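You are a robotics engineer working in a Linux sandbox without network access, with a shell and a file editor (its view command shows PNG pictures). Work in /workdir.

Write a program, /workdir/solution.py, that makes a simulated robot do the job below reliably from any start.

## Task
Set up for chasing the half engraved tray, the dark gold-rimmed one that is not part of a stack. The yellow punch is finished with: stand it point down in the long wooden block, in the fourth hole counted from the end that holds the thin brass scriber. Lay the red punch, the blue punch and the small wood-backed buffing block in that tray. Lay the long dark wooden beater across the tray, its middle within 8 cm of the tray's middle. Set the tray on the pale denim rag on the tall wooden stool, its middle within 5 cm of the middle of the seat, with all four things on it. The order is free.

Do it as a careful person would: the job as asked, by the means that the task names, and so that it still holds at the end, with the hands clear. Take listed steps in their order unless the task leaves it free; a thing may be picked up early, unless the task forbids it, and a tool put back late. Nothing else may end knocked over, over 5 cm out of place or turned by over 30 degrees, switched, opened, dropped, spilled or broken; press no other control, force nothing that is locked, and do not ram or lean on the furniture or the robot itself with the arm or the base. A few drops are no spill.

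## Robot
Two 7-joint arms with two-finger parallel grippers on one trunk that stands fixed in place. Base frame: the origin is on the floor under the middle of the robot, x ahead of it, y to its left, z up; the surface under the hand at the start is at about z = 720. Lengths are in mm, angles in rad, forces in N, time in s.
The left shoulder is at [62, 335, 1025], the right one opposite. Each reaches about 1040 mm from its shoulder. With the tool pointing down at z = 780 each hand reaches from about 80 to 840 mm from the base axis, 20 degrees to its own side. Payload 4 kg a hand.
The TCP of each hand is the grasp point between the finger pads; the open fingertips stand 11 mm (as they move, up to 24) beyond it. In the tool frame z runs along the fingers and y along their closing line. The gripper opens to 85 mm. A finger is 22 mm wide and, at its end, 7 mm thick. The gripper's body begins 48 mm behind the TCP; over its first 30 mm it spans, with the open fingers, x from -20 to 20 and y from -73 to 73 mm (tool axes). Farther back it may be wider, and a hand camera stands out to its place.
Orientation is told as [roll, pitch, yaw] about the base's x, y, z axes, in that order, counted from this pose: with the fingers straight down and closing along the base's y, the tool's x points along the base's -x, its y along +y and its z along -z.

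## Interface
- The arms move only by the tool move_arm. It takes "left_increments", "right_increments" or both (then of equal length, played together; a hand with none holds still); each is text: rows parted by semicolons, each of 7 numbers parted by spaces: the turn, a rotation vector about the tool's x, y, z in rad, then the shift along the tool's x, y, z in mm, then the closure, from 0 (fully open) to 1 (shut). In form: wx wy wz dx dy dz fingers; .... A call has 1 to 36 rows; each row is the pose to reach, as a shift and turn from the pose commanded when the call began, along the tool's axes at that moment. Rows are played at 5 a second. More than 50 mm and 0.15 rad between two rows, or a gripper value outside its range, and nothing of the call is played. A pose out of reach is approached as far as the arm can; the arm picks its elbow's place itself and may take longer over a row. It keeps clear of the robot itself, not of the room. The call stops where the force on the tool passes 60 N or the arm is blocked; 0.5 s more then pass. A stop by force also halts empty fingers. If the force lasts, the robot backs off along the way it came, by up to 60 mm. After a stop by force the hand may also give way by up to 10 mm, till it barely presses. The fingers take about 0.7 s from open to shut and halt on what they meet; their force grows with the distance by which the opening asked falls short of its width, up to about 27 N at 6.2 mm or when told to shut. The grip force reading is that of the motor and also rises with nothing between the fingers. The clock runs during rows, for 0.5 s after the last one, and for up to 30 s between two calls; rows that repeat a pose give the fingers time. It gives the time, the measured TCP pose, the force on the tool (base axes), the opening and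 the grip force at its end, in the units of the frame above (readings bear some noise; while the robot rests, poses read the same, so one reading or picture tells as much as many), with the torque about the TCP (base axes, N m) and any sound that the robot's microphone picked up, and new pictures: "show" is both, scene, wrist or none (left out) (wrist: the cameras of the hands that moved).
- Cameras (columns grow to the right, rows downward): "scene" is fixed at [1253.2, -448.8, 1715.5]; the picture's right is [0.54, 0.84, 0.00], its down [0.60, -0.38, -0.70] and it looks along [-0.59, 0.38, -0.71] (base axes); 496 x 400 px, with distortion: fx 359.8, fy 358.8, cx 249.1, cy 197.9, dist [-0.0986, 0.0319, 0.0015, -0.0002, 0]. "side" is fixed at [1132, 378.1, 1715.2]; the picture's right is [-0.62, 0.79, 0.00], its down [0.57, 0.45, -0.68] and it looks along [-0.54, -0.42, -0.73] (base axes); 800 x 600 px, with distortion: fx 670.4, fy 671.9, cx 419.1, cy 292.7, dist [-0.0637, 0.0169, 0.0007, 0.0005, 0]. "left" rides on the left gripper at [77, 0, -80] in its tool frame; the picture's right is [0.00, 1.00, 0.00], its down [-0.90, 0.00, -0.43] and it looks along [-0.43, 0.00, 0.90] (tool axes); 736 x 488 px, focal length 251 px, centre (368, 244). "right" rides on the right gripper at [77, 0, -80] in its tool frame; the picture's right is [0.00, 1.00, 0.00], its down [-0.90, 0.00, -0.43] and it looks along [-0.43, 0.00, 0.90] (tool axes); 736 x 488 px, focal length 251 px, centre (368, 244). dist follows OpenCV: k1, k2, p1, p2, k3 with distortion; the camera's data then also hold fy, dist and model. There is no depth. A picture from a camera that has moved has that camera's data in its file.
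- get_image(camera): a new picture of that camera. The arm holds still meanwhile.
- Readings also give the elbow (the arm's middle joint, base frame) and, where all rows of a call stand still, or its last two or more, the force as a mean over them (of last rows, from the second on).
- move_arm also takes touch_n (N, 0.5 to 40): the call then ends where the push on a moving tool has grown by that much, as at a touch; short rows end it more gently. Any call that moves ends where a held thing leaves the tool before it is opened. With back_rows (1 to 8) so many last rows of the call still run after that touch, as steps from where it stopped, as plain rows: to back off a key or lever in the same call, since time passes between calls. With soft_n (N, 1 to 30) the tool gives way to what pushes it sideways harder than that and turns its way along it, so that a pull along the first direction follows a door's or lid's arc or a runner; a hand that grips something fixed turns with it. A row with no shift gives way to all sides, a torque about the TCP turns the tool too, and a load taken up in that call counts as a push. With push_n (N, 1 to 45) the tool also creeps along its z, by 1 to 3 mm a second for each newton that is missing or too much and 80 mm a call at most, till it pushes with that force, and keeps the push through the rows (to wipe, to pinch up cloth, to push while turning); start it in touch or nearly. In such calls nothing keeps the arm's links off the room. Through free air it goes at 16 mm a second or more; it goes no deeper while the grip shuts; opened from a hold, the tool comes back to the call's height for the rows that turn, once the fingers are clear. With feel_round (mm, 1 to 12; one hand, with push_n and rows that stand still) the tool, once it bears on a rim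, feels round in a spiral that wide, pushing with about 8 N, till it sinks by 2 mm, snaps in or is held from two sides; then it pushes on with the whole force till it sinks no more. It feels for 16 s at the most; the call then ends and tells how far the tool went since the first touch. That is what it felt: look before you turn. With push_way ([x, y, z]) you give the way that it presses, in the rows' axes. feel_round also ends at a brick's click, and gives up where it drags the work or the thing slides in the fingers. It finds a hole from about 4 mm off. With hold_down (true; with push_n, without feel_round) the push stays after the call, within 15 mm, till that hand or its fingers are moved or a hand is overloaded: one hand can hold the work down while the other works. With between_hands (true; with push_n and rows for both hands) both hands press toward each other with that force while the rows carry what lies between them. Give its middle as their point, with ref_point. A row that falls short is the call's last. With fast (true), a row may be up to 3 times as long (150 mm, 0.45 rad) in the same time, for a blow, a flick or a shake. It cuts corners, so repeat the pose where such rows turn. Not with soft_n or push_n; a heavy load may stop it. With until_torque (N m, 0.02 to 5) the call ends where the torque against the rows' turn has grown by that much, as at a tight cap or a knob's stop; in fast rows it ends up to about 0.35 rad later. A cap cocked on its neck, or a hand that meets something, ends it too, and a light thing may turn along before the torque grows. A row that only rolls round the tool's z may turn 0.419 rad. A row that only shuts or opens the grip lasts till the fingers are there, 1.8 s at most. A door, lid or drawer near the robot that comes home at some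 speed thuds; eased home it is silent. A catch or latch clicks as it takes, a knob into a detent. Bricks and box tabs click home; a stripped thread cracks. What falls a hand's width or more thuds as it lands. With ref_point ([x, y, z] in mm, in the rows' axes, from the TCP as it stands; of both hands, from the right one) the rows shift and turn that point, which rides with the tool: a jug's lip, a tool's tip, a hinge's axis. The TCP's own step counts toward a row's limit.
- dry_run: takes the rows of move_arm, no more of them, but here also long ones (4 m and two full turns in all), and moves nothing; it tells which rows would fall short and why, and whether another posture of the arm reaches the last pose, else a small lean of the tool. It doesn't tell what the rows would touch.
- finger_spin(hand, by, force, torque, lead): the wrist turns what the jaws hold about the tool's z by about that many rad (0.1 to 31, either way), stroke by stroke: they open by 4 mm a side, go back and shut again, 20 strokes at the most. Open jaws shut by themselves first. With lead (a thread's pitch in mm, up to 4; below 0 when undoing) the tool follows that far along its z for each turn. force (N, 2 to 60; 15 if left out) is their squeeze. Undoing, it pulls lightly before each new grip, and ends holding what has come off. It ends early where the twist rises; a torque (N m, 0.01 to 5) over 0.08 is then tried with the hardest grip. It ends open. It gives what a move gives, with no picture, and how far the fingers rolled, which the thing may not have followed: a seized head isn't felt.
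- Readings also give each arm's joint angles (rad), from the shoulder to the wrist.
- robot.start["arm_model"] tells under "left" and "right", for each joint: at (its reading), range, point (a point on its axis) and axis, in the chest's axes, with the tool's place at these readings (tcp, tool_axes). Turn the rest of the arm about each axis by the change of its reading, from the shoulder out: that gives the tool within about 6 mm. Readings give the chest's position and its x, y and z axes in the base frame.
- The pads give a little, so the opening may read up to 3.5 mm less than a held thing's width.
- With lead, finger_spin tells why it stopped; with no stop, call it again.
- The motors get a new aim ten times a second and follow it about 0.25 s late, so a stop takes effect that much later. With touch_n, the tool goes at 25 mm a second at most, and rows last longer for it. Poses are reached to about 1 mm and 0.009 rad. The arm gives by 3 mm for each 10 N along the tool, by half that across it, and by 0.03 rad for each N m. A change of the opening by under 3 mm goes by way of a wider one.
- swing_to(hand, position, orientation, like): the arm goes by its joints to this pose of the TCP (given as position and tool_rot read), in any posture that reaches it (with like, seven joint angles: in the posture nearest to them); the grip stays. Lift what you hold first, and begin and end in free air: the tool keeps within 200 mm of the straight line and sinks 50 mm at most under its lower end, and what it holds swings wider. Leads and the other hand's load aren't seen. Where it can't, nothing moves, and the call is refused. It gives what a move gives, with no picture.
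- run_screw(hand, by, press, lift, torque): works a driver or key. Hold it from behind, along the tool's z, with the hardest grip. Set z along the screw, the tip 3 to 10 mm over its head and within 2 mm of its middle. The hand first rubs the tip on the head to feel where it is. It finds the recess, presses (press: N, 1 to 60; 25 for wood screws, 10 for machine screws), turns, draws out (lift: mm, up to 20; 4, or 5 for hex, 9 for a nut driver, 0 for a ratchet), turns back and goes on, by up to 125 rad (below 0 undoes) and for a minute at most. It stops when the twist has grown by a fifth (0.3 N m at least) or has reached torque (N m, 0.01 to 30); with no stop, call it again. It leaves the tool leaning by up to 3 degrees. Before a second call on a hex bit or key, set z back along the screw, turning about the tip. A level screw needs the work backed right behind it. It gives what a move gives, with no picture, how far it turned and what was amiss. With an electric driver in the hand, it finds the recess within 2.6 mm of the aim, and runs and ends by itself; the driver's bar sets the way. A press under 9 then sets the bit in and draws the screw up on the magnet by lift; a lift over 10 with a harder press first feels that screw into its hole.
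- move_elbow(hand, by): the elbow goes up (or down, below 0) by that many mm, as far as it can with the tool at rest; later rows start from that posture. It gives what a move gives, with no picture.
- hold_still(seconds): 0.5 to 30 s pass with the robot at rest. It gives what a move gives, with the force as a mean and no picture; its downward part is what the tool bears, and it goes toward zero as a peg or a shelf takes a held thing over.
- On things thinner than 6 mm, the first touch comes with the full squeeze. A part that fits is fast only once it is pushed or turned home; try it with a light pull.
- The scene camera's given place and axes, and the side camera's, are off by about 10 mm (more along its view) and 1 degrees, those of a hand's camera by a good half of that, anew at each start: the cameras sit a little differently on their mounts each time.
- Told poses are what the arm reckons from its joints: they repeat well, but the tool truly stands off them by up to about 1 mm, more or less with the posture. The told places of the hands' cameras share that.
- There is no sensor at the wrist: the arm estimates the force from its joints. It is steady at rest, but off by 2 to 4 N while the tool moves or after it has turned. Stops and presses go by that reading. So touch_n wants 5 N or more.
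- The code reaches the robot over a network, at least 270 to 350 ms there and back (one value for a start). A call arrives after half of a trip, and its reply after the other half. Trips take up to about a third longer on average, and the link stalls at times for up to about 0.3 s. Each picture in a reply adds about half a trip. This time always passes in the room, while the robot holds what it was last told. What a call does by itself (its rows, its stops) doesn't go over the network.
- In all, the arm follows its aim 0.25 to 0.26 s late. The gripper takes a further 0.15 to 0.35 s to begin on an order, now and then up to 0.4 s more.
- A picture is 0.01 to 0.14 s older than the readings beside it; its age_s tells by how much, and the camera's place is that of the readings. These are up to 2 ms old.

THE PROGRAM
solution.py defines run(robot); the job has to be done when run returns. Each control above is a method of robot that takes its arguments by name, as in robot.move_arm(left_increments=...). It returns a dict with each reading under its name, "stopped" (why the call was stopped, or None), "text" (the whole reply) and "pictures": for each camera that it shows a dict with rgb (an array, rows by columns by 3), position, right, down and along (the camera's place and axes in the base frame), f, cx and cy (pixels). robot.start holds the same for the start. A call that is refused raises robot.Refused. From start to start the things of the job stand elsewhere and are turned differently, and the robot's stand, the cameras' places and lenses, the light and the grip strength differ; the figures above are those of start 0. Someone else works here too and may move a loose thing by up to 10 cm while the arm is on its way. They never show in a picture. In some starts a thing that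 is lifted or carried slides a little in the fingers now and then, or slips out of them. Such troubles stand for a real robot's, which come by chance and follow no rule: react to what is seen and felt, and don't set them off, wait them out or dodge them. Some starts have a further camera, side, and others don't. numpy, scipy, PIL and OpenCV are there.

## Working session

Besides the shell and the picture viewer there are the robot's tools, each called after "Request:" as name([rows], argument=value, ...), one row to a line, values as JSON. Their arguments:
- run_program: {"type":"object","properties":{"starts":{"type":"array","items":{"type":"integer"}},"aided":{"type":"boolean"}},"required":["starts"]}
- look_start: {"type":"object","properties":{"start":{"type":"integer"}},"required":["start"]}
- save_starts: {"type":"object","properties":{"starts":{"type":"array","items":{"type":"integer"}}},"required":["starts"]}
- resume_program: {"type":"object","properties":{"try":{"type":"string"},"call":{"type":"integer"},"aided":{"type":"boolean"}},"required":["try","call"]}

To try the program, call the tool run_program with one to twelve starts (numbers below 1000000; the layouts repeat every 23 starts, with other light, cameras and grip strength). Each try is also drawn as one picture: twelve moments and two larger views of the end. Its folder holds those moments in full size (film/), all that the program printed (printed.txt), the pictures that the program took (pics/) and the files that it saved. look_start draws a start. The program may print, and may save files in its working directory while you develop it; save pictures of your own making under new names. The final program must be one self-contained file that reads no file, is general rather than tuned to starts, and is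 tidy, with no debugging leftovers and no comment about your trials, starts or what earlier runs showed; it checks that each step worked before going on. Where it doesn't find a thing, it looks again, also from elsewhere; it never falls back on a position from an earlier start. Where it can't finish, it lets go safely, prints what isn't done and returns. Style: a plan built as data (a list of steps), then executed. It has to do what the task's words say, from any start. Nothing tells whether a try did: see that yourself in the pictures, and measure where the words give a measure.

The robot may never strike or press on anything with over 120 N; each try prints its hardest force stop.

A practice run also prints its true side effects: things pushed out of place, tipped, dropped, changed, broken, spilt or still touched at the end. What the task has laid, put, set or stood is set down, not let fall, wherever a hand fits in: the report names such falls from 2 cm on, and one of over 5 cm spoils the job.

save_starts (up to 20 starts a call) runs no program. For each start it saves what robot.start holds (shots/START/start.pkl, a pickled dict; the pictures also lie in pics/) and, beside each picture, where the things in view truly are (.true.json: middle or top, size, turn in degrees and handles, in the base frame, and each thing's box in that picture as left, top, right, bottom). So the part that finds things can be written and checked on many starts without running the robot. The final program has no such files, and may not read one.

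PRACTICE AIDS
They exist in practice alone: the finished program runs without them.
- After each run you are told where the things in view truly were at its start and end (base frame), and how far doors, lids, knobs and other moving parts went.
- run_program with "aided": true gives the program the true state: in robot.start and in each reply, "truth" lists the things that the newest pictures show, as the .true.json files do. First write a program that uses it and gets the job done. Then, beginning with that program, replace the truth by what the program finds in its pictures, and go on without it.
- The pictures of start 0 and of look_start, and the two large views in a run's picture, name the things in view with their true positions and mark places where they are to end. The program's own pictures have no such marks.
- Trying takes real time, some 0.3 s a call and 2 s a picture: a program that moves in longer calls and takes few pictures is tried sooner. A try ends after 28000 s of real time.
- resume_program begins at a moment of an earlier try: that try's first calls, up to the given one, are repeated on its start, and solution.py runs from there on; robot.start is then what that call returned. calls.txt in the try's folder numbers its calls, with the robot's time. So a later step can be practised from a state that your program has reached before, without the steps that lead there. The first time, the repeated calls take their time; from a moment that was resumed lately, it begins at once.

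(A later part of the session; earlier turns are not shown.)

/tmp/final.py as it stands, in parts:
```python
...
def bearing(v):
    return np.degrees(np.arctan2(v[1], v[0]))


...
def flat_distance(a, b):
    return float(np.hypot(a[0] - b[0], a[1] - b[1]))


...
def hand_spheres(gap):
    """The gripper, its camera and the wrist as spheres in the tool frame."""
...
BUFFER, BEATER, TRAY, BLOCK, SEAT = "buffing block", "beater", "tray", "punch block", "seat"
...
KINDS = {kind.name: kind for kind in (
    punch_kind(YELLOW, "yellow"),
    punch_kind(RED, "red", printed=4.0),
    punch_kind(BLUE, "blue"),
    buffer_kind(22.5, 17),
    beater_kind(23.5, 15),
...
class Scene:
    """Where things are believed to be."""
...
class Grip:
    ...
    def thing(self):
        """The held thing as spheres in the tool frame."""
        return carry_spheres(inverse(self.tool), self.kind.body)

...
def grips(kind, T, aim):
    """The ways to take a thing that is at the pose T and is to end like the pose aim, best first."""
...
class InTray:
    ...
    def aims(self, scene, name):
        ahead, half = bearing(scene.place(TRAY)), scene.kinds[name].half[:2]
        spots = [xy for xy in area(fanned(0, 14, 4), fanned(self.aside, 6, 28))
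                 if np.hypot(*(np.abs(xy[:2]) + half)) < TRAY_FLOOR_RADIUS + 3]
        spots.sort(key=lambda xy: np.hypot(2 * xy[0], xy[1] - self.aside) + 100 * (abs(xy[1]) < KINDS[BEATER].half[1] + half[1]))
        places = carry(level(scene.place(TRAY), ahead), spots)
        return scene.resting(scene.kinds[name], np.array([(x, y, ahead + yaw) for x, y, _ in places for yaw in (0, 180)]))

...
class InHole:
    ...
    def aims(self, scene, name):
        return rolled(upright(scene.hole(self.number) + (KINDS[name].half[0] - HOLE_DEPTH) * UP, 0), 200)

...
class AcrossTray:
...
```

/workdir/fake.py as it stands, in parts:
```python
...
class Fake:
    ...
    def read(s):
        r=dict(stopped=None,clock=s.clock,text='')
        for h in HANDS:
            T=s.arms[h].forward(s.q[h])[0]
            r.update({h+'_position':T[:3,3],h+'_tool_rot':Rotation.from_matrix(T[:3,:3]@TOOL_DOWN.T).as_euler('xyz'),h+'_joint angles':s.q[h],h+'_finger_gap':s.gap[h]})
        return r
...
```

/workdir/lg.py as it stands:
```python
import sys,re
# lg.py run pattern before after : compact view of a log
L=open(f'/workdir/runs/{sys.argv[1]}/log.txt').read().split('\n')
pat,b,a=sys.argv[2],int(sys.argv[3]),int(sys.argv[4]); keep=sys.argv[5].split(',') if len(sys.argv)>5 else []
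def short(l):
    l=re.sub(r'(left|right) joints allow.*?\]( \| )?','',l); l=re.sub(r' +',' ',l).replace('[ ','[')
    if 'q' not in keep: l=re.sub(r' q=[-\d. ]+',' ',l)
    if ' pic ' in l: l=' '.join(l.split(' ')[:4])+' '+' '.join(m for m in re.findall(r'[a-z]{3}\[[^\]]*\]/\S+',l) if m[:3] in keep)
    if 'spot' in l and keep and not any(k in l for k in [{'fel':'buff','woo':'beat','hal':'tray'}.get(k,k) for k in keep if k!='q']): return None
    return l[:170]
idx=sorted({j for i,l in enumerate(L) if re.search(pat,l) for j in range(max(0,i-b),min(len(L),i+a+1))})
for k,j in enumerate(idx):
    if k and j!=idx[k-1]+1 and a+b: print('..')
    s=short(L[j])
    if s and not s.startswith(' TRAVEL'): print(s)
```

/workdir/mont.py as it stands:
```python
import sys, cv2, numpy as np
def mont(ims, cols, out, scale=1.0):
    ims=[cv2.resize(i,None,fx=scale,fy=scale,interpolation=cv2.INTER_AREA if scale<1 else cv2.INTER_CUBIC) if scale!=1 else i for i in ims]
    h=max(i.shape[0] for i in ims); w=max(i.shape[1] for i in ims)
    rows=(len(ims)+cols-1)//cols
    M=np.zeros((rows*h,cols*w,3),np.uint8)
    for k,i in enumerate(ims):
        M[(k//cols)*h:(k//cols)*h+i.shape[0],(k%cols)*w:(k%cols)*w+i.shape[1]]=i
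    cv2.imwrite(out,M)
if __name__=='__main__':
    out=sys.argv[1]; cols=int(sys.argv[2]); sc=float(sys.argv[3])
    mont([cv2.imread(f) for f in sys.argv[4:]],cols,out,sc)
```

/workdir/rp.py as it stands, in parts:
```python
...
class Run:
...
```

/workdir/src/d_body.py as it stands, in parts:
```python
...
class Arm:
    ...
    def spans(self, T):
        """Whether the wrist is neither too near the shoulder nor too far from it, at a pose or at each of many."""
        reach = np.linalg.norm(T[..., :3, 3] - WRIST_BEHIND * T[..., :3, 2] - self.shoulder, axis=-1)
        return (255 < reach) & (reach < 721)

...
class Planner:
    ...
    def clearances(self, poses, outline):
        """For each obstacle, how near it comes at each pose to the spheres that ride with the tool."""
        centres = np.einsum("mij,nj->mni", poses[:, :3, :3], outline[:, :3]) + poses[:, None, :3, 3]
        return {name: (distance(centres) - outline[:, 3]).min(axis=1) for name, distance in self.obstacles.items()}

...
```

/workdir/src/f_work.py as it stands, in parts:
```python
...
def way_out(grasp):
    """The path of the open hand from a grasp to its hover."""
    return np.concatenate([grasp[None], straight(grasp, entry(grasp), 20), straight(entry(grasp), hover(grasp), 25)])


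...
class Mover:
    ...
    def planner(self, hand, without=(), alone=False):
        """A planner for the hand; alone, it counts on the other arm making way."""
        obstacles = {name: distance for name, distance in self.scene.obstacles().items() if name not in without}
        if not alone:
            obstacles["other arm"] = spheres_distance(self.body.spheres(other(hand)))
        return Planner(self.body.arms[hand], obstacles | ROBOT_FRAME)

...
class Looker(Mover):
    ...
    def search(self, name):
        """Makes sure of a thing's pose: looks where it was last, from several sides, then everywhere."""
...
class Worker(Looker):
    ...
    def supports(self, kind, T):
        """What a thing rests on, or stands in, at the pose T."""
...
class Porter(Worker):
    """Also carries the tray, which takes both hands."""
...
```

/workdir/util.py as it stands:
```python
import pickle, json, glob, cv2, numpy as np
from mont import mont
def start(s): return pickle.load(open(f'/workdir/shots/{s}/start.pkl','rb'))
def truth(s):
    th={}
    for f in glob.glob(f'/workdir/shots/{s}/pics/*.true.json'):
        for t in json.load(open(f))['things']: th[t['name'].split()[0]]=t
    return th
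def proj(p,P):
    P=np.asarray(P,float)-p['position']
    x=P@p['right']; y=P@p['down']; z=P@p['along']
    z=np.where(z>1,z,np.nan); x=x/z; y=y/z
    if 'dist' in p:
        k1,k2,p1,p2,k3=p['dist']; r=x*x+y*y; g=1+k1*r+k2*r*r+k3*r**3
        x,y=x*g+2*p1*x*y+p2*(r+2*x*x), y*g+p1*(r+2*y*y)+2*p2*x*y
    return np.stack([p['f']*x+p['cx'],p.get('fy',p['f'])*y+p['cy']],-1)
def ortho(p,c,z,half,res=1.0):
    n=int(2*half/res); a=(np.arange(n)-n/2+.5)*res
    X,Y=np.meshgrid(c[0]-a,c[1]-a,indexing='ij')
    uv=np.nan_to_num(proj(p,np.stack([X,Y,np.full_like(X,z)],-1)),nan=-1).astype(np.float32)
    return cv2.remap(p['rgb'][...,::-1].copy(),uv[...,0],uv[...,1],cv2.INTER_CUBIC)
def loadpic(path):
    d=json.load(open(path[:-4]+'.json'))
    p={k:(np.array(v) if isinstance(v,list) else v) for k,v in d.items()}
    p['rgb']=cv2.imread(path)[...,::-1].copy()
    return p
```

```bash
cd /workdir; cat src/b_view.py; cat fake.py | head -90; python lg.py 025_start16 'STEP beater' 14 40 red,fel,woo,hal,blu,blo,yel
```

```text
# ------------------------------------------------------------------ pictures

TABLE = 720.0   # the height of its top


class Patch:
    """A level grid of places, onto which pictures are mapped as seen from straight above."""

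    def __init__(self, centre, half, step):
        self.step = step
        counts = np.ceil(np.broadcast_to(half, 2) / step).astype(int)
        self.corner = vec(centre[0], centre[1]) - counts * step
        self.shape = tuple(2 * counts + 1)
        self.xy = self.place(np.moveaxis(np.indices(self.shape), 0, -1))

    def place(self, cell):
        return self.corner + np.asarray(cell, float) * self.step

    def at_height(self, z):
        return np.dstack([self.xy, np.broadcast_to(z, self.shape)])


def ramp(values, start, end):
    return np.clip((values - start) / (end - start), 0, 1)


# How well a pixel fits each look, from log(red / green), log(green / blue) and log brightness,
# all three counted from the table's colour.
LOOKS = {
    "yellow": lambda rg, gb, light: ramp(gb, 0.35, 0.9) * ramp(rg, 0.7, 0.45) * ramp(light + gb.clip(0.9, 1.7), 0.1, 0.4),
    "red": lambda rg, gb, light: ramp(rg, 0.45, 1.0) * ramp(gb, 0.4, 0.1),
    "blue": lambda rg, gb, light: ramp(rg + gb, -0.45, -0.9) * ramp(light, 0.1, -0.2),
    "gold": lambda rg, gb, light: ramp(gb, 0.12, 0.5) * ramp(rg, 0.7, 0.45),
    "wood": lambda rg, gb, light: ramp(rg, 0.09, 0.17) * ramp(gb, 0.03, 0.13) * ramp(rg + gb, 0.85, 0.6),
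    "brown": lambda rg, gb, light: ramp(rg - 0.35 * gb, 0.02, 0.07) * ramp(rg, 0.4, 0.25) * ramp(light, -1.2, -0.85),
    "denim": lambda rg, gb, light: ramp(rg, -0.03, -0.07) * ramp(gb, -0.02, -0.07) * ramp(light, -0.4, -0.1),
    "brass": lambda rg, gb, light: ramp(gb, 0.3, 0.55) * ramp(rg, 0.7, 0.45),
    "dark": lambda rg, gb, light: ramp(light, -0.55, -1.2),
    "light": lambda rg, gb, light: ramp(light, -0.9, 0.2),
}


@dataclass(eq=False)
class Camera:
    """What is learnt about a hand camera: its offset from the told mount, and its colour cast."""
    mount: np.ndarray = field(default_factory=lambda: np.zeros(6))
    table_colour: np.ndarray = None


class View:
    """A picture from a hand camera. Its pose follows the mount correction as that is refined."""

    def __init__(self, picture, camera, blockers):
        axes = np.column_stack([picture[k] for k in ("right", "down", "along")])
        self.told = pose(picture["position"], Rotation.from_matrix(axes).as_matrix())
        self.camera, self.blockers, self.looks = camera, blockers, {}
        self.focal, self.centre = picture["f"], vec(picture["cx"], picture["cy"])
        self.rgb = np.asarray(picture["rgb"], np.float32) + 4
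        self.grey = np.log(self.rgb.mean(axis=2))
        self.mask()
        if camera.table_colour is None:
            colours, seen = self.sample(Patch((500, 0), (250, 500), 5).at_height(TABLE), self.rgb)
            camera.table_colour = np.median(colours[seen], axis=0)

    @property
    def pose(self):
        return self.told @ pose(self.camera.mount[:3], turn(self.camera.mount[3:]))

    @property
    def place(self):
        return self.pose[:3, 3]

    def mask(self):
        """Marks as unseen the pixels that the robot's own spheres cover."""
        height, width = self.rgb.shape[:2]
        rays = self.rays(np.dstack(np.meshgrid(np.arange(1.5, width, 4), np.arange(1.5, height, 4))))
        rays /= np.linalg.norm(rays, axis=2, keepdims=True)
        toward, radii = self.blockers[:, :3] - self.place, self.blockers[:, 3] + 3
        tangents = (toward ** 2).sum(axis=1) - radii ** 2
        outside = tangents > 30 ** 2
        clear = (rays @ toward[outside].T < np.sqrt(tangents[outside])).all(axis=2)
        self.clear = cv2.resize(cv2.erode(clear.astype(np.float32), np.ones((3, 3))), (width, height))

    def rays(self, pixels):
        T = self.pose
        return (np.asarray(pixels) - self.centre) / self.focal @ T[:3, :2].T + T[:3, 2]

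    def project(self, points):
        local = carry(inverse(self.pose), points)
        return self.centre + self.focal * local[..., :2] / np.maximum(local[..., 2:], 1e-3)

    def on_plane(self, pixels, z):
        """Where the rays through these pixels meet the height z."""
        place, rays = self.place, self.rays(pixels)
        return place + rays * ((z - place[2]) / rays[..., 2])[..., None]

    def look(self, name):
        if name not in self.looks:
            r, g, b = np.moveaxis(np.log(blur(self.rgb, 0.7) / self.camera.table_colour), 2, 0)
            self.looks[name] = blur(LOOKS[name](r - g, g - b, (r + g + b) / 3), 0.7)
        return self.looks[name]

    def sample(self, points, image):
        """The image's values at a 2D array of points, and whether each of them is seen."""
        pixels = np.clip(self.project(points), -9, 9999).astype(np.float32)
        values = cv2.remap(image, pixels, None, cv2.INTER_LINEAR, borderMode=cv2.BORDER_REPLICATE)
        return values, cv2.remap(self.clear, pixels, None, cv2.INTER_LINEAR) > 0.99


def blur(image, sigma):
    return cv2.GaussianBlur(np.asarray(image, np.float32), (0, 0), sigma)


def peak_of(scores):
    """The best cell of a score map, to a fraction of a cell, and its score."""
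    cell = np.unravel_index(np.argmax(scores), scores.shape)
    fine = vec(*cell)
    for axis, step in enumerate(np.eye(2, dtype=int)):
        if 0 < cell[axis] < scores.shape[axis] - 1:
            a, b, c = (scores[tuple(cell + k * step)] for k in (-1, 0, 1))
            fine[axis] += 0.5 * (a - c) / min(a - 2 * b + c, -1e-9)
    return fine, float(scores[cell])


def grain(view, patch):
    """The fine texture of the table top, free of shading, and where it is seen."""
    grey, seen = view.sample(patch.at_height(TABLE), view.grey)
    return np.clip(blur(grey, 0.8) - blur(grey, 5), -0.06, 0.06), seen


def shared_pixels(views, reach):
    """For each two views, the pixels in which they show the same places of the table top."""
    patch, size = Patch((560, 0), (380, 720), 2.0), 14
    maps, edge = [grain(view, patch) for view in views], size + reach
    whole = [ndimage.minimum_filter(seen, 2 * size + 9, mode="constant") for _, seen in maps]
    cells = list(itertools.product(*(range(edge, n - edge, 16) for n in patch.shape)))
    for a, b in itertools.combinations(range(len(views)), 2):
        places = []
        for i, j in cells:
            if whole[a][i, j] and whole[b][i, j]:
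                piece = maps[a][0][i - size:i + size + 1, j - size:j + size + 1]
                around = maps[b][0][i - edge:i + edge + 1, j - edge:j + edge + 1]
                cell, score = peak_of(cv2.matchTemplate(around, piece, cv2.TM_CCOEFF_NORMED))
                if score > 0.7 and np.abs(cell - reach).max() < reach - 0.5:
                    places.append([[*patch.place((i, j)), TABLE], [*patch.place(cell - reach + (i, j)), TABLE]])
        if places:
            yield [(views[v], views[v].project(np.array(places)[:, k])) for k, v in enumerate((a, b))]


def calibrate(views):
    """Corrects the camera mounts until all views agree on the table top."""
    mounts = [camera.mount for camera in dict.fromkeys(view.camera for view in views)]
    units = vec(1, 1, 1, 0.002, 0.002, 0.002)

    def misfit(x, matches):
        for mount, values in zip(mounts, x.reshape(-1, 6)):
            mount[:] = values * units
        gaps = [(a.on_plane(u, TABLE) - b.on_plane(v, TABLE))[:, :2].ravel() for (a, u), (b, v) in matches]
        return np.concatenate([*gaps, x / 8])

    x = np.concatenate([mount / units for mount in mounts])
    for reach, scales in ((16, (5.0, 1.5)), (4, (0.7,))):
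        matches = list(shared_pixels(views, reach))
        for scale in scales:
            x = optimize.least_squares(misfit, x, args=(matches,), loss="cauchy", f_scale=scale, max_nfev=25).x
        misfit(x, matches)
    for view in views:
        view.mask()


import glob, sys, time, pickle
exec(''.join(open(f).read() for f in sorted(glob.glob('/workdir/src/[a-f]_*.py'))))
from util import truth, start
np.set_printoptions(precision=2,suppress=True,linewidth=170)
class Fake:
    class Refused(Exception): pass
    def __init__(s,n):
        s.start=start(n); s.arms={h:Arm(s.start,h) for h in HANDS}; s.q={h:vec(*s.start[h+'_joint angles']) for h in HANDS}
        for a in s.arms.values(): a.limits=a.limits+np.outer(JOINT_MARGINS,(-1,1))*0.7
        s.gap={h:85. for h in HANDS}; s.clock=0; s.calls=0; s.width=0; s.start=dict(s.start,**s.read()); s.qs=[]
    def read(s):
        r=dict(stopped=None,clock=s.clock,text='')
        for h in HANDS:
            T=s.arms[h].forward(s.q[h])[0]
            r.update({h+'_position':T[:3,3],h+'_tool_rot':Rotation.from_matrix(T[:3,:3]@TOOL_DOWN.T).as_euler('xyz'),h+'_joint angles':s.q[h],h+'_finger_gap':s.gap[h]})
        return r
    def swing_to(s,hand,position,orientation,like):
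        a=s.arms[hand]; q,ok=a.follow(a.forward(s.q[hand])[0],vec(*like)); assert ok
        if VERB: print('  swing',hand,s.q[hand],'->',q)
        s.q[hand]=q; s.clock+=2; return s.read()
    def move_arm(s,touch_n=None,**kw):
        s.calls+=1
        for h in HANDS:
            if h+'_increments' in kw:
                rows=np.array([r.split() for r in kw[h+'_increments'].split(';')],float); T0=s.arms[h].forward(s.q[h])[0]; prev=np.eye(4)
                for r in rows:
                    D=pose(r[3:6],turn(r[:3])); assert alike(prev,D,50,8.59),(prev,D); prev=D
                    q,ok=s.arms[h].follow(T0@D,s.q[h])
                    if not ok: LOG.append('LIMIT')
                    s.q[h]=q
                s.gap[h]=max(85*(1-r[6]),s.width if r[6]==1 else 0); dt=0.2*len(rows)+0.85
        s.clock+=dt
        return s.read()
def setup(w,n,jig=None):
    sc=w.scene; T=truth(n); C=vec(*T['half']['centre'])
    sc.poses={TRAY:level(C),BLOCK:level(C+(0,300,0),90),YELLOW:level(T['yellow']['centre'],0),RED:level(C+(-188,220,-14.5),0),BLUE:upright(C+(0,360,35),0),
      BUFFER:level(T['felt']['centre'],T['felt']['yaw']),BEATER:level(T['wooden']['centre'],T['wooden']['yaw']),SEAT:level(C+(402,222,335),28)}
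    sc.seat_half=(190,115); sc.stacks=[vec(C[0]+133,C[1]+625,1010)]; sc.block_read=True; sc.bare=C
    sc.tools=[pose((-100,0,21-34),turn(np.radians([0,10,0])))@upright((0,0,79),0),upright((-60,0,39),0)]
    if jig: jig(sc)
class W(Porter):
    def survey(s):
        list(s.outlooks(OUTLOOKS))
        setup(s,N,JIG); s.look(s.scene.place(SEAT),380); s.look(s.scene.place(BLOCK),290,-50)
    def refresh(s,view,sought=()): s.scene.doubtful.clear()
    def spot(s,name,*a): s.scene.doubtful.discard(name); return True
    def lower(s,hand,goal,*a): s.body.line(hand,goal,5); return 0
    def close_on(s,hand,T,grip):
        s.body.robot.width=grip.width; r=Worker.close_on(s,hand,T,grip); z=s.body.tool(hand)[:3,2]
        if grip.name!=TRAY: LOG.append('%s %s az%.0f/l%.0f'%(grip.name[:4],hand[0],bearing(s.body.tool(hand)[:3,0] if z[2]<-0.99 else z),np.degrees(np.arccos(min(1,-z[2])))))
        if VERB: print('  take',LOG[-1],T[:3,3],s.body.angles(hand),'t=%.0f cpu=%.1f'%(s.body.robot.clock,time.time()-T0))
        return r
    def unload(s,hand,T):
        z=s.body.tool(hand)[:3,2]; pass
        LOG.append('>%.0f'%bearing(s.body.tool(hand)[:3,0] if z[2]<-0.99 else z))
        if VERB: print('  put ',T[:3,3],LOG[-1],carry(inverse(level(s.scene.place(TRAY),bearing(s.scene.place(TRAY)))),T[:3,3]) if TRAY in s.scene.poses else '',s.body.angles(hand),'t=%.0f cpu=%.1f'%(s.body.robot.clock,time.time()-T0))
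        Worker.unload(s,hand,T)
    def plan_carrying(s,goal):
        t=time.time(); r=Porter.plan_carrying(s,goal)
        def d(p):
            T=p.grip.tool; side=bearing(T[:3,3]); L=about('z',-side)@T[:3,:3]
            return 'side%.0f/sk%.0f/sw%.0f/%s'%(side,np.degrees(np.arcsin(-L[1,2])),np.degrees(np.linalg.norm(p.swivel)),'out' if L[0,0]>0.01 else 'in' if L[0,0]<-0.01 else 'y%+.0f'%L[1,0])
        LOG.append('[%.0fs d=%.0f %s]'%(time.time()-t,bearing(r[0][:3,0]),' '.join(d(p) for p,_ in r[1].values())) if r else 'NOPLAN'); return r
Body.view=lambda *a:1
RealWorker=Worker
def go(n,jig=None,verb=False):
    global N,JIG,VERB,LOG,T0,Worker
    N,JIG,VERB,LOG,T0=n,jig,verb,[],time.time(); r=Fake(n)
    g=dict(globals(),Porter=W); import types; types.FunctionType(run.__code__,g)(r)
    print(n,'t=%.0f calls=%d cpu=%.0f'%(r.clock,r.calls,time.time()-T0),*LOG)
if __name__=='__main__':
    a=list(map(int,sys.argv[1:]))
    for n in a: go(n,verb=len(a)==1)
 spot blue p ok 1.02 [520.6 -137. 737.5] 176 err=[-0.4 -0. 0.5] yaw 0
 AIM [535.6 22.9 748. ] -5
 #122 move t=341 l n=21 touch p=[534.6 22.9 766.4] F=[0.4 1.2 -0.4] gap=44.8 gf=27 
 #123 move t=343 l n=12 touch p=[535.2 22.5 758.3] F=[0.9 -0.7 0.6] gap=44.8 gf=27 stopped in row 8 (left hand): the force on the tool changed by as much as was asked; th
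 LOWER -0.2
 #124 move t=345 l n=1 p=[535.2 22.5 758.3] F=[2.3 -0.1 -0.6] gap=69.2 gf=0 
 #125 move t=348 l n=10 p=[535.2 22.8 895.2] F=[0.7 0.2 -1.2] gap=69.2 gf=0 
 #126 move t=350 l n=7 p=[508. 40.2 943.3] F=[0.4 -0.8 -2.3] gap=85.1 gf=0 
 #127 pic left yel[528. 268. 776.]/68.0/3 red[528. -90. 738.]/85.0/90 hal[530. -50. 741.]/-90.0/0 blu[521. -137. 737.]/-95.0/90 fel[536. 23. 748.]/-5.0/0 woo[525. -429. 7
 spot tray ok 0.56 [528.9 -48.8 741. ] 0 err=[-1.1 1.2 0. ] yaw 0
 spot red pu ok 1.04 [526.6 -89.6 737.5] -7 err=[-1.4 0.4 -0.5] yaw 88
 spot blue p ok 0.98 [520.6 -137. 737.5] 176 err=[-0.4 -0. 0.5] yaw 0
 spot buffin ok 0.93 [535.2 23.6 748. ] -6 err=[-0.8 0.6 0. ] yaw -1
STEP beater cpu=44
 #128 move t=384 l n=13 p=[350.2 430. 1102.7] F=[1.3 -2. -0.3] gap=85.1 gf=0 
 #129 move t=400 r n=9 p=[503.8 -435.8 882.4] F=[0.5 -2.2 1.4] gap=65.5 gf=0 
 #130 pic right yel[528. 268. 776.]/68.0/3 red[528. -90. 738.]/85.0/90 hal[530. -50. 741.]/-90.0/0 blu[521. -137. 737.]/-95.0/90 fel[536. 23. 748.]/-5.0/0 woo[525. -429. 
 spot blue p ok 0.86 [520.6 -137. 737.5] 176 err=[-0.4 -0. 0.5] yaw 0
 spot beater ok 1.18 [525.5 -429.7 735. ] 7 err=[0.5 -0.7 0. ] yaw -0
 #131 move t=405 r n=5 p=[503.9 -431.9 797.1] F=[0.4 -1.7 2.6] gap=65.5 gf=0 
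 #132 move t=408 r n=11 touch p=[522.6 -430.5 749.2] F=[-0.1 0.2 -1.4] gap=65.5 gf=0 
 #133 move t=410 r n=1 p=[522.2 -431. 749.4] F=[2.5 1.6 -2. ] gap=46.8 gf=28 
 CLOSE beater True tool-grasp [0.5 -0.9 0.7] z [34.4 3.8 -93.8]
 #134 move t=412 r n=6 p=[521.5 -430.7 818.1] F=[-1.7 1.9 -1. ] gap=0.0 gf=23 stopped in row 6 (right hand): the held thing left the tool; the commanded pose is now the
SETBACK the beater is no longer in the right hand
STEP beater cpu=153
 #135 move t=414 r n=5 p=[492.9 -422.8 1010.2] F=[-0.5 -1. -2.4] gap=85.1 gf=0 
 #136 pic right yel[528. 268. 776.]/68.0/3 red[528. -90. 738.]/85.0/90 hal[530. -50. 741.]/-90.0/0 blu[521. -137. 737.]/-95.0/90 fel[536. 23. 748.]/-5.0/0 woo[524. -429. 
 spot beater ok 1.15 [523.5 -428.4 735. ] 7 err=[-0.5 0.6 0. ] yaw -0
 spot beater ok 1.15 [523.5 -428.4 735. ] 7 err=[-0.5 0.6 0. ] yaw -0
 #137 move t=446 r n=4 p=[501.5 -430.6 881.7] F=[-1.3 0.3 -0.9] gap=65.2 gf=0 
 #138 pic right yel[528. 268. 776.]/68.0/3 red[528. -90. 738.]/85.0/90 hal[530. -50. 741.]/-90.0/0 blu[521. -137. 737.]/-95.0/90 fel[536. 23. 748.]/-5.0/0 woo[524. -429. 
 spot blue p ok 0.86 [520.6 -137. 737.5] 176 err=[-0.4 -0. 0.5] yaw 0
 spot beater ok 1.18 [523.9 -429.4 735. ] 7 err=[-0.1 -0.4 0. ] yaw -0
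 #139 move t=451 r n=5 p=[503.3 -432. 797.8] F=[0.4 0.6 0.1] gap=65.2 gf=0 
 #140 move t=454 r n=11 touch p=[520.7 -430.4 749.1] F=[-2.3 0.9 -1.4] gap=65.2 gf=0 
 #141 move t=456 r n=1 p=[520.2 -430. 749.8] F=[-1.3 0.2 -1.1] gap=46.8 gf=28 
 CLOSE beater True tool-grasp [0.1 -0.2 1.1] z [34.3 3.9 -93.8]
 #142 move t=458 r n=6 p=[520.2 -430. 819.2] F=[-1. 0.9 -5.8] gap=46.8 gf=27 
 #143 move t=466 r n=24 p=[527.1 -263.4 857. ] F=[-0.6 -1.4 -4.8] gap=46.8 gf=27 
 #144 move t=471 r n=24 p=[532. -97.5 897.1] F=[-3.3 -0.8 -4.6] gap=46.8 gf=27 
 #145 move t=472 r n=1 p=[532.7 -90. 897.3] F=[-2.7 -1.1 -4.6] gap=46.8 gf=27 
 AIM [529.7 -87.6 773.9] 135
 #146 move t=477 r n=21 touch p=[531.5 -89.7 795.8] F=[0.8 0.8 -1.4] gap=46.8 gf=28 
 #147 move t=480 r n=13 touch p=[532.6 -90.5 790.1] F=[-0.6 0. -3. ] gap=46.8 gf=27 stopped in row 7 (right hand): the force on the tool changed by as much as was asked; 
 LOWER 2.4
 #148 move t=481 r n=1 p=[532.5 -90.5 790.2] F=[-0.4 -0.7 -1.8] gap=64.7 gf=0 
 #149 move t=484 r n=10 p=[543.9 -102.5 924.7] F=[-0.6 -1.2 -3.2] gap=64.7 gf=0 
 #150 move t=490 r n=24 p=[782.3 -305. 1329.1] F=[0.6 0.1 -2.5] gap=64.7 gf=0 
 #151 move t=496 r n=21 p=[349.9 -428.3 1100. ] F=[1.7 -0.2 -2.3] gap=64.7 gf=0 
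 #152 move t=500 l n=14 p=[505.6 -66.8 1049. ] F=[2.9 0.9 -2.3] gap=85.1 gf=0 
 #153 pic left yel[528. 268. 776.]/68.0/3 red[528. -90. 738.]/85.0/90 hal[530. -50. 741.]/-90.0/0 blu[521. -137. 737.]/-95.0/90 fel[536. 23. 748.]/-5.0/0 woo[531. -89. 77
 spot tray ok 0.45 [528.9 -48.8 741. ] 0 err=[-1.1 1.2 0. ] yaw 0
 spot blue p ok 0.76 [520.6 -137. 737.5] 176 err=[-0.4 -0. 0.5] yaw 0
 spot buffin ok 0.88 [535.2 23.6 748. ] -6 err=[-0.8 0.6 0. ] yaw -1
 spot beater ok 1.06 [531.5 -88.3 772.4] 135 err=[0.5 0.7 1.4] yaw -0
STEP tray cpu=251
 CARRYPLAN None
 #154 move t=516 r n=24 p=[596.3 -256.8 1237.3] F=[1.4 -0.6 -2.7] gap=22.1 gf=0 
 #155 move t=519 r n=9 p=[424.2 -211.4 967.5] F=[0.6 0.6 0.4] gap=22.1 gf=0 
```

```bash
cd /workdir; cat > t29.py <<'EOF'
import glob, sys, time, pickle
from rp import *
exec(''.join(open(f).read() for f in sorted(glob.glob('/workdir/src/[d-f]_*.py'))))
from util import start
R=Run(sys.argv[1]); n=int(sys.argv[1].split('start')[1])%23
i=[k for k,d in enumerate(R.spots) if d['name']==BEATER and len(d['views'])==1 and BUFFER in d['scene']['poses'] and flat_distance(d['scene']['poses'][BUFFER][:3,3],d['scene']['poses'][TRAY][:3,3])<120][0]
d=R.spots[i]; sc=Scene(); vars(sc).update(d['scene'])
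for k,T in sc.poses.items(): print(k,T[:3,3],bearing(T[:3,0]))
print(sc.stacks,sc.seat_half,len(sc.tools))
class Rb: start=start(n)
w=Porter(Rb); w.scene=sc
goal=AcrossTray(60); aims=goal.aims(sc,BEATER)
pl=w.planner('right',[BEATER],True)
for g in grips(KINDS[BEATER],sc.poses[BEATER],aims[0])[:5]:
    for aim in aims[:2]:
        grasp=aim@g.tool
        print(w.supports(g.kind,aim), pl.arm.spans(way_out(grasp)[:4]).all(), {k:round(float(v.min()),1) for k,v in pl.clearances(grasp[None],g.thing()).items() if v.min()<30}, {k:round(float(v.min()),1) for k,v in pl.clearances(way_out(grasp)[:6],hand_spheres(g.opening)).items() if v.min()<30})
EOF
python t29.py 025_start16; python t29.py 018_start16
```

```text
seat [ 934.1  170.1 1074. ] 37.785736083984375
tray [528.9 -48.8 741. ] 0.0
punch block [529.4 249.9 741. ] 89.99999999999999
beater [ 525.5 -433.4  735. ] 7.320363634030526
blue punch [ 520.6 -137.   737.5] 176.36306087075158
yellow punch [526.9 267.8 775.7] 39.80557109226519
red punch [526.6 -89.6 737.5] -7.483659132886625
buffing block [535.2  23.6 748. ] -5.88643671619401
[array([ 662.3,  576.8, 1009. ])] (196.26271057128906, 113.60005950927734) 2
['tray'] True {'tray': 0.3, 'red punch': 26.0, 'buffing block': 28.1} {'red punch': 26.8, 'buffing block': 12.8}
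['tray'] True {'tray': 0.3, 'red punch': 26.0, 'buffing block': 28.1} {'red punch': 26.8, 'buffing block': 12.8}
['tray'] True {'tray': 0.3, 'red punch': 26.0, 'buffing block': 28.1} {'red punch': 27.7, 'buffing block': 13.4}
['tray'] True {'tray': 0.3, 'red punch': 26.0, 'buffing block': 28.1} {'red punch': 27.7, 'buffing block': 13.3}
['tray'] True {'tray': 0.3, 'red punch': 26.0, 'buffing block': 28.1} {'red punch': 27.3, 'buffing block': 13.2}
['tray'] False {'tray': 0.3, 'red punch': 26.0, 'buffing block': 28.1} {'seat': -2.7, 'red punch': 27.3, 'buffing block': 13.1}
['tray'] True {'tray': 0.3, 'red punch': 26.0, 'buffing block': 28.1} {'red punch': 27.0, 'buffing block': 13.0}
['tray'] False {'tray': 0.3, 'red punch': 26.0, 'buffing block': 28.1} {'seat': -24.8, 'red punch': 27.0, 'buffing block': 12.9}
['tray'] True {'tray': 0.3, 'red punch': 26.0, 'buffing block': 28.1} {'red punch': 26.5, 'buffing block': 12.7}
['tray'] False {'tray': 0.3, 'red punch': 26.0, 'buffing block': 28.1} {'seat': -41.2, 'red punch': 26.5, 'buffing block': 12.7}
seat [ 935.2  170.1 1074.5] 37.800765991210945
tray [528.1 -48.6 741. ] 0.0
punch block [530.4 251.1 741. ] 89.99999999999999
beater [ 524.5 -432.9  735. ] 7.440396691669666
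blue punch [ 523.9 -138.9  737.5] 176.3630608707516
yellow punch [526.5 266.5 774.9] 38.047042531826094
red punch [524.  -94.6 737.5] -6.028883481187271
buffing block [535.4  24.2 748. ] -5.874951579643764
[array([ 662.5,  577.6, 1009. ])] (195.2032012939453, 114.23899841308594) 2
['tray'] True {'tray': 0.3, 'buffing block': 28.5} {'red punch': 27.0, 'buffing block': 13.2}
['tray'] True {'tray': 0.3, 'buffing block': 28.5} {'red punch': 27.0, 'buffing block': 13.2}
['tray'] True {'tray': 0.3, 'buffing block': 28.5} {'red punch': 27.9, 'buffing block': 13.8}
['tray'] True {'tray': 0.3, 'buffing block': 28.5} {'red punch': 27.9, 'buffing block': 13.7}
['tray'] True {'tray': 0.3, 'buffing block': 28.5} {'red punch': 27.5, 'buffing block': 13.6}
['tray'] False {'tray': 0.3, 'buffing block': 28.5} {'seat': -0.2, 'red punch': 27.5, 'buffing block': 13.5}
['tray'] True {'tray': 0.3, 'buffing block': 28.5} {'red punch': 27.1, 'buffing block': 13.4}
['tray'] False {'tray': 0.3, 'buffing block': 28.5} {'seat': -22.3, 'red punch': 27.1, 'buffing block': 13.3}
['tray'] True {'tray': 0.3, 'buffing block': 28.5} {'red punch': 26.7, 'buffing block': 13.1}
['tray'] False {'tray': 0.3, 'buffing block': 28.5} {'seat': -38.6, 'red punch': 26.7, 'buffing block': 13.1}
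```

```bash
cd /workdir; for r in 025_start16 018_start16 025_start101 025_start104; do echo $r; grep -E "^  #[0-9]+ (move|swin) t=[0-9]+ r |STEP|CARRYPLAN" runs/$r/log.txt | sed -E 's/ F=.* q=/ q=/; s/ +/ /g' | cut -c1-130 | awk '/STEP beater/{f=1} {if(!f){a=b;b=c;c=$0; if($0~/#/){last=$0}} else if(n++<5){if(n==1)print last; print}}'; done; grep -c swin runs/025_*/log.txt runs/018_*/log.txt
```

```text
025_start16
 #67 move t=200 r n=18 p=[ 347.6 -429.5 1099.7] q=1.36 -0.38 1.26 1.73 -2.79 -1.54 3.00 right joints allow a turn about the tool's
STEP beater cpu=44
 #129 move t=400 r n=9 p=[ 503.8 -435.8 882.4] q=1.90 -0.90 1.69 2.09 -1.90 -0.89 2.46 right joints allow a turn about the tool's 
 #131 move t=405 r n=5 p=[ 503.9 -431.9 797.1] q=2.00 -1.02 1.92 2.17 -1.57 -0.76 2.22 right joints allow a turn about the tool's 
 #132 move t=408 r n=11 touch p=[ 522.6 -430.5 749.2] q=2.08 -1.13 2.02 2.14 -1.39 -0.76 2.10 right joints allow a turn about the 
 #133 move t=410 r n=1 p=[ 522.2 -431. 749.4] q=2.08 -1.13 2.02 2.14 -1.39 -0.76 2.10 right joints allow a turn about the tool's z
018_start16
 #52 move t=161 r n=23 p=[ 347.6 -430.1 1101.4] q=0.25 -0.05 0.56 1.72 0.02 1.45 0.31 right joints allow a turn about the tool's z
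STEP beater cpu=33
 #88 move t=255 r n=7 p=[ 524.8 -433.5 882.7] q=0.08 0.59 0.46 1.66 -0.30 0.96 0.61 right joints allow a turn about the tool's z o
 #90 move t=258 r n=5 p=[ 523. -429. 798.2] q=0.04 0.72 0.41 1.75 -0.40 0.75 0.67 right joints allow a turn about the tool's z of:
 #91 move t=261 r n=11 touch p=[ 523.8 -429.1 747.1] q=0.02 0.81 0.35 1.77 -0.43 0.63 0.71 right joints allow a turn about the too
 #92 move t=263 r n=1 p=[ 523.9 -428.8 747.5] q=0.02 0.81 0.35 1.77 -0.43 0.64 0.71 right joints allow a turn about the tool's z o
025_start101
 #54 move t=162 r n=20 p=[ 348.9 -429.5 1179.2] q=1.38 -0.36 1.22 1.48 -2.81 -1.77 3.04 right joints allow a turn about the tool's
STEP beater cpu=32
 #88 move t=315 r n=24 p=[ 820.1 -396.3 1179.6] q=2.25 -0.91 1.87 1.76 -0.24 -0.73 0.43 right joints allow a turn about the tool's
 #89 move t=321 r n=24 p=[ 712.3 -405.5 881.7] q=2.73 -0.86 2.47 1.33 0.88 0.95 -1.09 right joints allow a turn about the tool's z
STEP beater cpu=239
 #91 move t=353 r n=1 p=[ 699.2 -395. 883.2] q=2.74 -0.83 2.48 1.40 0.89 0.93 -1.15 right joints allow a turn about the tool's z o
025_start104
 #77 move t=207 r n=23 p=[ 349.9 -430.2 1097.7] q=0.64 -0.06 0.94 1.73 0.04 1.45 0.30 right joints allow a turn about the tool's z
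STEP beater cpu=34
 #112 move t=294 r n=6 p=[ 370. -421.3 1010. ] q=0.48 -0.28 0.59 2.27 0.34 0.69 -0.35 right joints allow a turn about the tool's z
 #114 move t=302 r n=24 p=[ 400.6 -430.8 883.2] q=1.92 -0.85 1.67 2.08 0.94 1.18 1.73 right joints allow a turn about the tool's z
 #116 move t=305 r n=5 p=[ 404.1 -430.7 798.1] q=2.03 -0.97 1.88 2.16 1.18 1.02 1.58 right joints allow a turn about the tool's z 
 #117 move t=308 r n=11 touch p=[ 405.3 -431.6 745.9] q=2.08 -1.07 2.01 2.18 1.34 0.95 1.49 right joints allow a turn about the to
runs/025_start101/log.txt:1
runs/025_start102/log.txt:1
runs/025_start104/log.txt:2
runs/025_start105/log.txt:1
runs/025_start106/log.txt:1
runs/025_start16/log.txt:1
runs/018_start101/log.txt:0
runs/018_start102/log.txt:1
runs/018_start103/log.txt:1
runs/018_start16/log.txt:1
runs/018_start19/log.txt:3
runs/018_start22/log.txt:1
```

```bash
cd /workdir; grep -E "STEP|SETBACK|spot red|CARRYPLAN" runs/025_start101/log.txt | cut -c1-150 | awk '/STEP beater/{f=1} f' | head -70; echo; python lg.py 025_start105 'STEP red' 0 0; grep -E "STEP|SETBACK|spot red|spot blue|CLOSE|AIM|LOWER" runs/025_start105/log.txt | cut -c1-150 | awk '/STEP red/{f=1} f' | head -70
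```

```text
STEP beater cpu=32
SETBACK the beater is not where it was seen before
STEP beater cpu=239
STEP tray cpu=331
  CARRYPLAN None
STEP red punch cpu=342
    spot red pu MISSING 0.00   
    spot red pu MISSING 0.00   
    spot red pu MISSING 0.00   
    spot red pu ok 0.46 [ 441.7 -110.   737.5] -65 err=[-11.3 -11.    0.5] yaw -65
STEP tray cpu=346
  CARRYPLAN None
    spot red pu ok 0.59 [ 440.1 -103.   737.5] -48 err=[-12.9  -4.    0.5] yaw -48
STEP red punch cpu=359
    spot red pu MISSING 0.00   
    spot red pu MISSING 0.00   
    spot red pu MISSING 0.00   
    spot red pu MISSING 0.00   
    spot red pu MISSING 0.00   
    spot red pu MISSING 0.00   
    spot red pu ok 0.78 [351.4 622.8 726.5] 97 err=[-73.6 772.8 -10.5] yaw -83
    spot red pu MISSING 0.00   
SETBACK the red punch is not where it was seen before
STEP red punch cpu=368
    spot red pu MISSING 0.00   
    spot red pu MISSING 0.00   
    spot red pu MISSING 0.00   
    spot red pu MISSING 0.00   
    spot red pu MISSING 0.00   
    spot red pu MISSING 0.00   
    spot red pu MISSING 0.00   
    spot red pu MISSING 0.00   
    spot red pu MISSING 0.00   
    spot red pu ok 0.72 [353.7 622.5 726.5] 111 err=[-71.3 772.5 -10.5] yaw -69
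    spot red pu MISSING 0.00   
SETBACK the red punch is not where it was seen before
STEP red punch cpu=379
    spot red pu MISSING 0.00   
    spot red pu MISSING 0.00   
    spot red pu MISSING 0.00   
    spot red pu MISSING 0.00   
    spot red pu MISSING 0.00   
    spot red pu MISSING 0.00   
    spot red pu MISSING 0.00   
    spot red pu MISSING 0.00   
    spot red pu MISSING 0.00   
    spot red pu ok 0.61 [350.4 623.7 726.5] 95 err=[-74.6 773.7 -10.5] yaw -85
    spot red pu MISSING 0.00   
SETBACK the red punch is not where it was seen before
STEP red punch cpu=388
    spot red pu MISSING 0.00   
    spot red pu MISSING 0.00   
    spot red pu MISSING 0.00   
    spot red pu MISSING 0.00   
    spot red pu MISSING 0.00   
    spot red pu MISSING 0.00   
    spot red pu MISSING 0.00   
    spot red pu MISSING 0.00   
    spot red pu MISSING 0.00   
    spot red pu ok 0.65 [350.2 624.3 726.5] 96 err=[-74.8 774.3 -10.5] yaw -84
    spot red pu MISSING 0.00   
SETBACK the red punch is not where it was seen before
STEP red punch cpu=398
    spot red pu MISSING 0.00   
    spot red pu MISSING 0.00   
    spot red pu MISSING 0.00   
    spot red pu MISSING 0.00   
    spot red pu MISSING 0.00   
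    spot red pu MISSING 0.00   
    spot red pu MISSING 0.00   

STEP red punch cpu=41
STEP red punch cpu=43
STEP red punch cpu=47
STEP red punch cpu=48
STEP red punch cpu=58
STEP red punch cpu=58
STEP red punch cpu=63
STEP red punch cpu=63
STEP red punch cpu=72
STEP red punch cpu=72
STEP red punch cpu=75
STEP red punch cpu=76
STEP red punch cpu=41
    spot red pu ok 1.09 [292.6 220.5 726.5] 1 err=[0.6 0.5 0.5] yaw 1
  LOWER -2.1
  CLOSE red punch True tool-grasp [ 0.3 -0.4 -0.3] z [-25.4  -0.1 -96.7]
SETBACK the red punch is no longer in the left hand
STEP red punch cpu=43
    spot red pu ok 1.03 [480.4 -37.6 737.5] -174 err=[0.4 0.4 0.5] yaw 1
    spot blue p ok 1.07 [475.8 -87.6 737.5] -1 err=[-0.2  0.4  0.5] yaw 0
    spot red pu ok 1.03 [480.4 -37.6 737.5] -174 err=[0.4 0.4 0.5] yaw 1
    spot red pu ok 1.01 [481.9 -37.8 737.5] -174 err=[1.9 0.2 0.5] yaw 1
    spot blue p ok 1.13 [477.  -87.8 737.5] -1 err=[1.  0.2 0.5] yaw 0
  LOWER -2.0
  CLOSE red punch True tool-grasp [-0.1 -0.1  0.2] z [  -0.2   -1.  -100. ]
    spot blue p ok 1.06 [477.  -87.8 737.5] -1 err=[1.  0.2 0.5] yaw 0
  AIM [478.4 -45.5 737.5] -180
SETBACK the red punch is no longer in the left hand
STEP red punch cpu=47
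    spot red pu ok 1.07 [474.1 -73.9 737.5] -179 err=[ 1.1  0.1 -0.5] yaw 90
    spot blue p ok 1.08 [477.  -87.8 737.5] -1 err=[1.  0.2 0.5] yaw 0
    spot red pu ok 1.07 [474.1 -73.9 737.5] -179 err=[ 1.1  0.1 -0.5] yaw 90
SETBACK no hand can bring the red punch to its place
STEP red punch cpu=48
    spot red pu ok 1.08 [473.7 -73.7 737.5] -179 err=[ 0.7  0.3 -0.5] yaw -90
    spot blue p ok 1.07 [477.  -87.8 737.5] -1 err=[1.  0.2 0.5] yaw 0
    spot red pu ok 1.08 [473.7 -73.7 737.5] -179 err=[ 0.7  0.3 -0.5] yaw -90
SETBACK no hand can bring the red punch to its place
STEP buffing block cpu=49
SETBACK the buffing block is not where it was seen before
STEP buffing block cpu=50
  CLOSE buffing block True tool-grasp [0.6 0.8 0.2] z [   0.1   -0.2 -100. ]
    spot red pu ok 0.91 [472.6 -74.1 737.5] -179 err=[-0.4 -0.1 -0.5] yaw -90
    spot blue p ok 1.08 [477.  -87.8 737.5] -1 err=[1.  0.2 0.5] yaw 0
  AIM [477.6  74.3 748. ] 0
SETBACK the buffing block is no longer in the left hand
STEP buffing block cpu=53
    spot red pu ok 0.98 [473.7 -73.1 737.5] -177 err=[ 0.7  0.9 -0.5] yaw -88
    spot blue p ok 1.06 [477.  -87.8 737.5] -1 err=[1.  0.2 0.5] yaw 0
    spot red pu ok 0.91 [473.7 -73.1 737.5] -177 err=[ 0.7  0.9 -0.5] yaw -88
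    spot blue p ok 1.05 [477.  -87.8 737.5] -1 err=[1.  0.2 0.5] yaw 0
  CLOSE buffing block True tool-grasp [-0.1  0.4 -0. ] z [  -0.2   -0.2 -100. ]
    spot red pu ok 0.93 [473.7 -73.1 737.5] -177 err=[ 0.7  0.9 -0.5] yaw -88
    spot blue p ok 1.08 [477.  -87.8 737.5] -1 err=[1.  0.2 0.5] yaw 0
  AIM [477.6  74.3 748. ] 0
  LOWER -0.1
    spot red pu ok 0.99 [473.7 -73.3 737.5] -176 err=[ 0.7  0.7 -0.5] yaw -87
    spot blue p ok 1.05 [477.  -87.8 737.5] -1 err=[1.  0.2 0.5] yaw 0
STEP red punch cpu=58
SETBACK no hand can bring the red punch to its place
STEP red punch cpu=58
    spot red pu ok 1.08 [473.7 -73.5 737.5] -179 err=[ 0.7  0.5 -0.5] yaw 90
    spot blue p ok 1.08 [477.  -87.8 737.5] -1 err=[1.  0.2 0.5] yaw 0
    spot red pu ok 1.08 [473.7 -73.5 737.5] -179 err=[ 0.7  0.5 -0.5] yaw 90
SETBACK no hand can bring the red punch to its place
STEP beater cpu=59
  CLOSE beater True tool-grasp [-0.1 -0.2  0.2] z [  -0.1    0.2 -100. ]
    spot blue p ok 1.05 [477.  -87.8 737.5] -1 err=[1.  0.2 0.5] yaw 0
  AIM [477.2   0.8 777. ] 0
  LOWER -2.4
    spot red pu ok 1.00 [474.3 -73.7 737.5] -179 err=[ 1.3  0.3 -0.5] yaw 90
    spot blue p ok 0.99 [477.  -87.8 737.5] -1 err=[1.  0.2 0.5] yaw 0
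STEP red punch cpu=63
SETBACK no hand can bring the red punch to its place
STEP red punch cpu=63
    spot red pu ok 1.08 [473.7 -73.5 737.5] -179 err=[ 0.7  0.5 -0.5] yaw 90
    spot blue p ok 1.08 [477.  -87.8 737.5] -1 err=[1.  0.2 0.5] yaw 0
    spot red pu ok 1.08 [473.7 -73.5 737.5] -179 err=[ 0.7  0.5 -0.5] yaw 90
SETBACK no hand can bring the red punch to its place
STEP tray cpu=64
    spot blue p ok 0.59 [477.  -87.8 737.5] -1 err=[1.  0.2 0.5] yaw 0
  CLOSE tray True tool-grasp [ 0.9 -0.5  1.4] z [ 26.7 -74.6 -61. ]
```

```bash
cd /workdir; python lg.py 025_start105 'SETBACK the (red|buff).*no longer' 3 0 red; python - <<'EOF'
import re,glob,numpy as np
AT=np.array((0, 0.7, 0, 1.7, 0, 0.5, 0))
st=lambda q: float((((q-AT)*(0.4, 0.4, 0.9, 0, 0.7, 0.2, 0.25))**2).sum())
for f in sorted(glob.glob('runs/01[6-8]_*/log.txt')+glob.glob('runs/025_*/log.txt')):
    q={}; out=[]
    for l in open(f):
        m=re.search(r't=\d+ ([lr]) .* q=((?:-?[\d.]+ ){7})',l)
        if m: q[m[1]]=np.array(m[2].split(),float)
        if l.startswith('STEP') and len(q)==2: out.append('%s %.1f/%.1f'%(l[5:8],st(q['l']),st(q['r'])))
    o=[x for i,x in enumerate(out) if i==0 or x[:3]!=out[i-1][:3]]
    print(f[5:-8],' '.join(o[:7]))
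EOF
```

```text
 #77 move t=233 l n=6 p=[297.2 220.4 817.3] F=[-0.2 1.2 -0.4] gap=12.9 gf=36 
 #78 move t=240 l n=24 p=[401.3 65.5 867.9] F=[-3.6 -1.2 -0.8] gap=12.2 gf=36 
 #79 move t=244 l n=17 p=[478.3 -46.6 868.1] F=[-5.3 -1.3 0.5] gap=0.0 gf=28 heard: thud
SETBACK the red punch is no longer in the left hand
..
 AIM [478.4 -45.5 737.5] -180
 #92 move t=272 l n=21 touch p=[478.3 -45.6 866.3] F=[0.2 0.5 0.1] gap=0.0 gf=29 stopped in row 1 (left hand): the held thing left the tool; the commanded pose is now the
SETBACK the red punch is no longer in the left hand
..
 AIM [477.6 74.3 748. ] 0
 #109 move t=318 l n=21 touch p=[476.9 74.1 823.4] F=[1.4 0.3 -0.9] gap=0.0 gf=8 heard: thud | stopped in row 11 (left hand): the held thing left the tool; the commanded 
SETBACK the buffing block is no longer in the left hand
016_start1 blu 0.6/0.6 yel 0.1/0.6 red 0.4/0.5 buf 0.1/0.5 yel 0.1/0.5 bea 0.3/0.5 tra 0.2/0.4
016_start13 blu 0.6/0.7 yel 0.1/0.7 red 1.3/0.5 buf 0.1/0.5 bea 0.6/0.5 tra 0.7/0.9 yel 0.5/1.0
016_start17 blu 2.5/0.7 yel 0.2/0.7 red 2.4/0.2 buf 0.1/0.2 bea 0.2/0.2 tra 0.3/0.3 yel 0.1/0.3
016_start20 blu 0.6/0.6 yel 0.1/0.6 red 1.1/0.5 buf 0.1/0.5 bea 0.1/0.5 tra 0.2/0.8 yel 0.4/0.9
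017_start11 blu 0.9/0.6 yel 0.3/0.2 red 1.3/1.0 buf 0.1/1.0 bea 0.1/1.0 tra 0.1/0.2 yel 0.3/0.2
017_start16 blu 0.8/0.6 yel 0.7/0.2 red 1.8/0.1 buf 0.1/0.1 bea 0.1/0.1 tra 0.2/0.2 blu 2.3/1.4
017_start18 blu 0.8/0.6 yel 0.7/0.3 red 2.3/0.2 buf 0.1/0.2 bea 0.1/0.2 tra 0.1/0.2 yel 0.3/0.2
017_start21 blu 1.0/0.7 yel 0.3/0.1 red 1.6/0.1 buf 0.1/0.1 bea 0.1/0.1 tra 0.1/0.2 yel 0.6/0.2
018_start101 blu 0.5/0.6 yel 0.1/0.4 red 1.2/0.4 buf 0.1/0.4 bea 0.1/0.4 tra 0.1/0.1 yel 0.5/0.1
018_start102 blu 0.5/0.6 yel 0.4/0.8 red 2.2/6.4 buf 0.1/6.4 bea 0.1/6.4 tra 0.1/0.7 yel 0.4/0.8
018_start103 blu 0.9/0.7 yel 0.3/0.1 red 4.6/0.5 buf 5.7/0.5 bea 5.1/0.5 tra 1.1/0.8 yel 0.7/0.8
018_start16 blu 0.8/0.6 yel 0.7/0.6 red 2.2/0.4 buf 0.1/0.4 bea 0.1/0.4 tra 0.1/0.7 yel 0.4/0.8
018_start19 blu 0.9/0.7 yel 0.3/0.2 red 1.6/5.6 buf 0.8/5.6 bea 0.8/5.6 tra 0.1/0.3 yel 1.0/0.3
018_start22 blu 0.8/0.6 yel 0.7/0.3 red 1.9/0.5 buf 0.2/0.5 bea 0.2/0.5 tra 0.2/0.6 yel 0.2/0.8
025_start101 blu 0.8/0.6 yel 0.2/0.8 red 1.2/6.3 buf 0.4/6.3 bea 0.4/6.3 tra 0.2/1.9 red 0.2/1.9
025_start102 blu 0.5/0.6 yel 0.5/0.8 red 2.2/6.4 buf 0.1/6.4 bea 0.2/6.4 tra 0.3/0.2 yel 0.5/0.2
025_start104 blu 0.9/0.6 yel 0.2/0.6 red 1.6/0.9 buf 0.4/0.9 bea 0.3/0.9 tra 0.4/1.9 yel 4.3/0.4
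025_start105 blu 0.7/0.6 yel 0.6/0.1 red 1.3/0.2 buf 0.1/0.2 red 0.1/0.2 bea 0.1/0.2 red 0.1/0.3
025_start106 blu 1.0/0.6 yel 0.3/0.1 red 1.6/0.8 buf 0.4/0.8 bea 0.3/0.8 tra 0.3/1.0 yel 3.8/0.3
025_start16 blu 0.7/0.6 yel 0.7/0.7 red 1.8/6.3 buf 0.3/6.3 bea 0.3/6.3 tra 0.2/5.2 red 0.2/0.2
```

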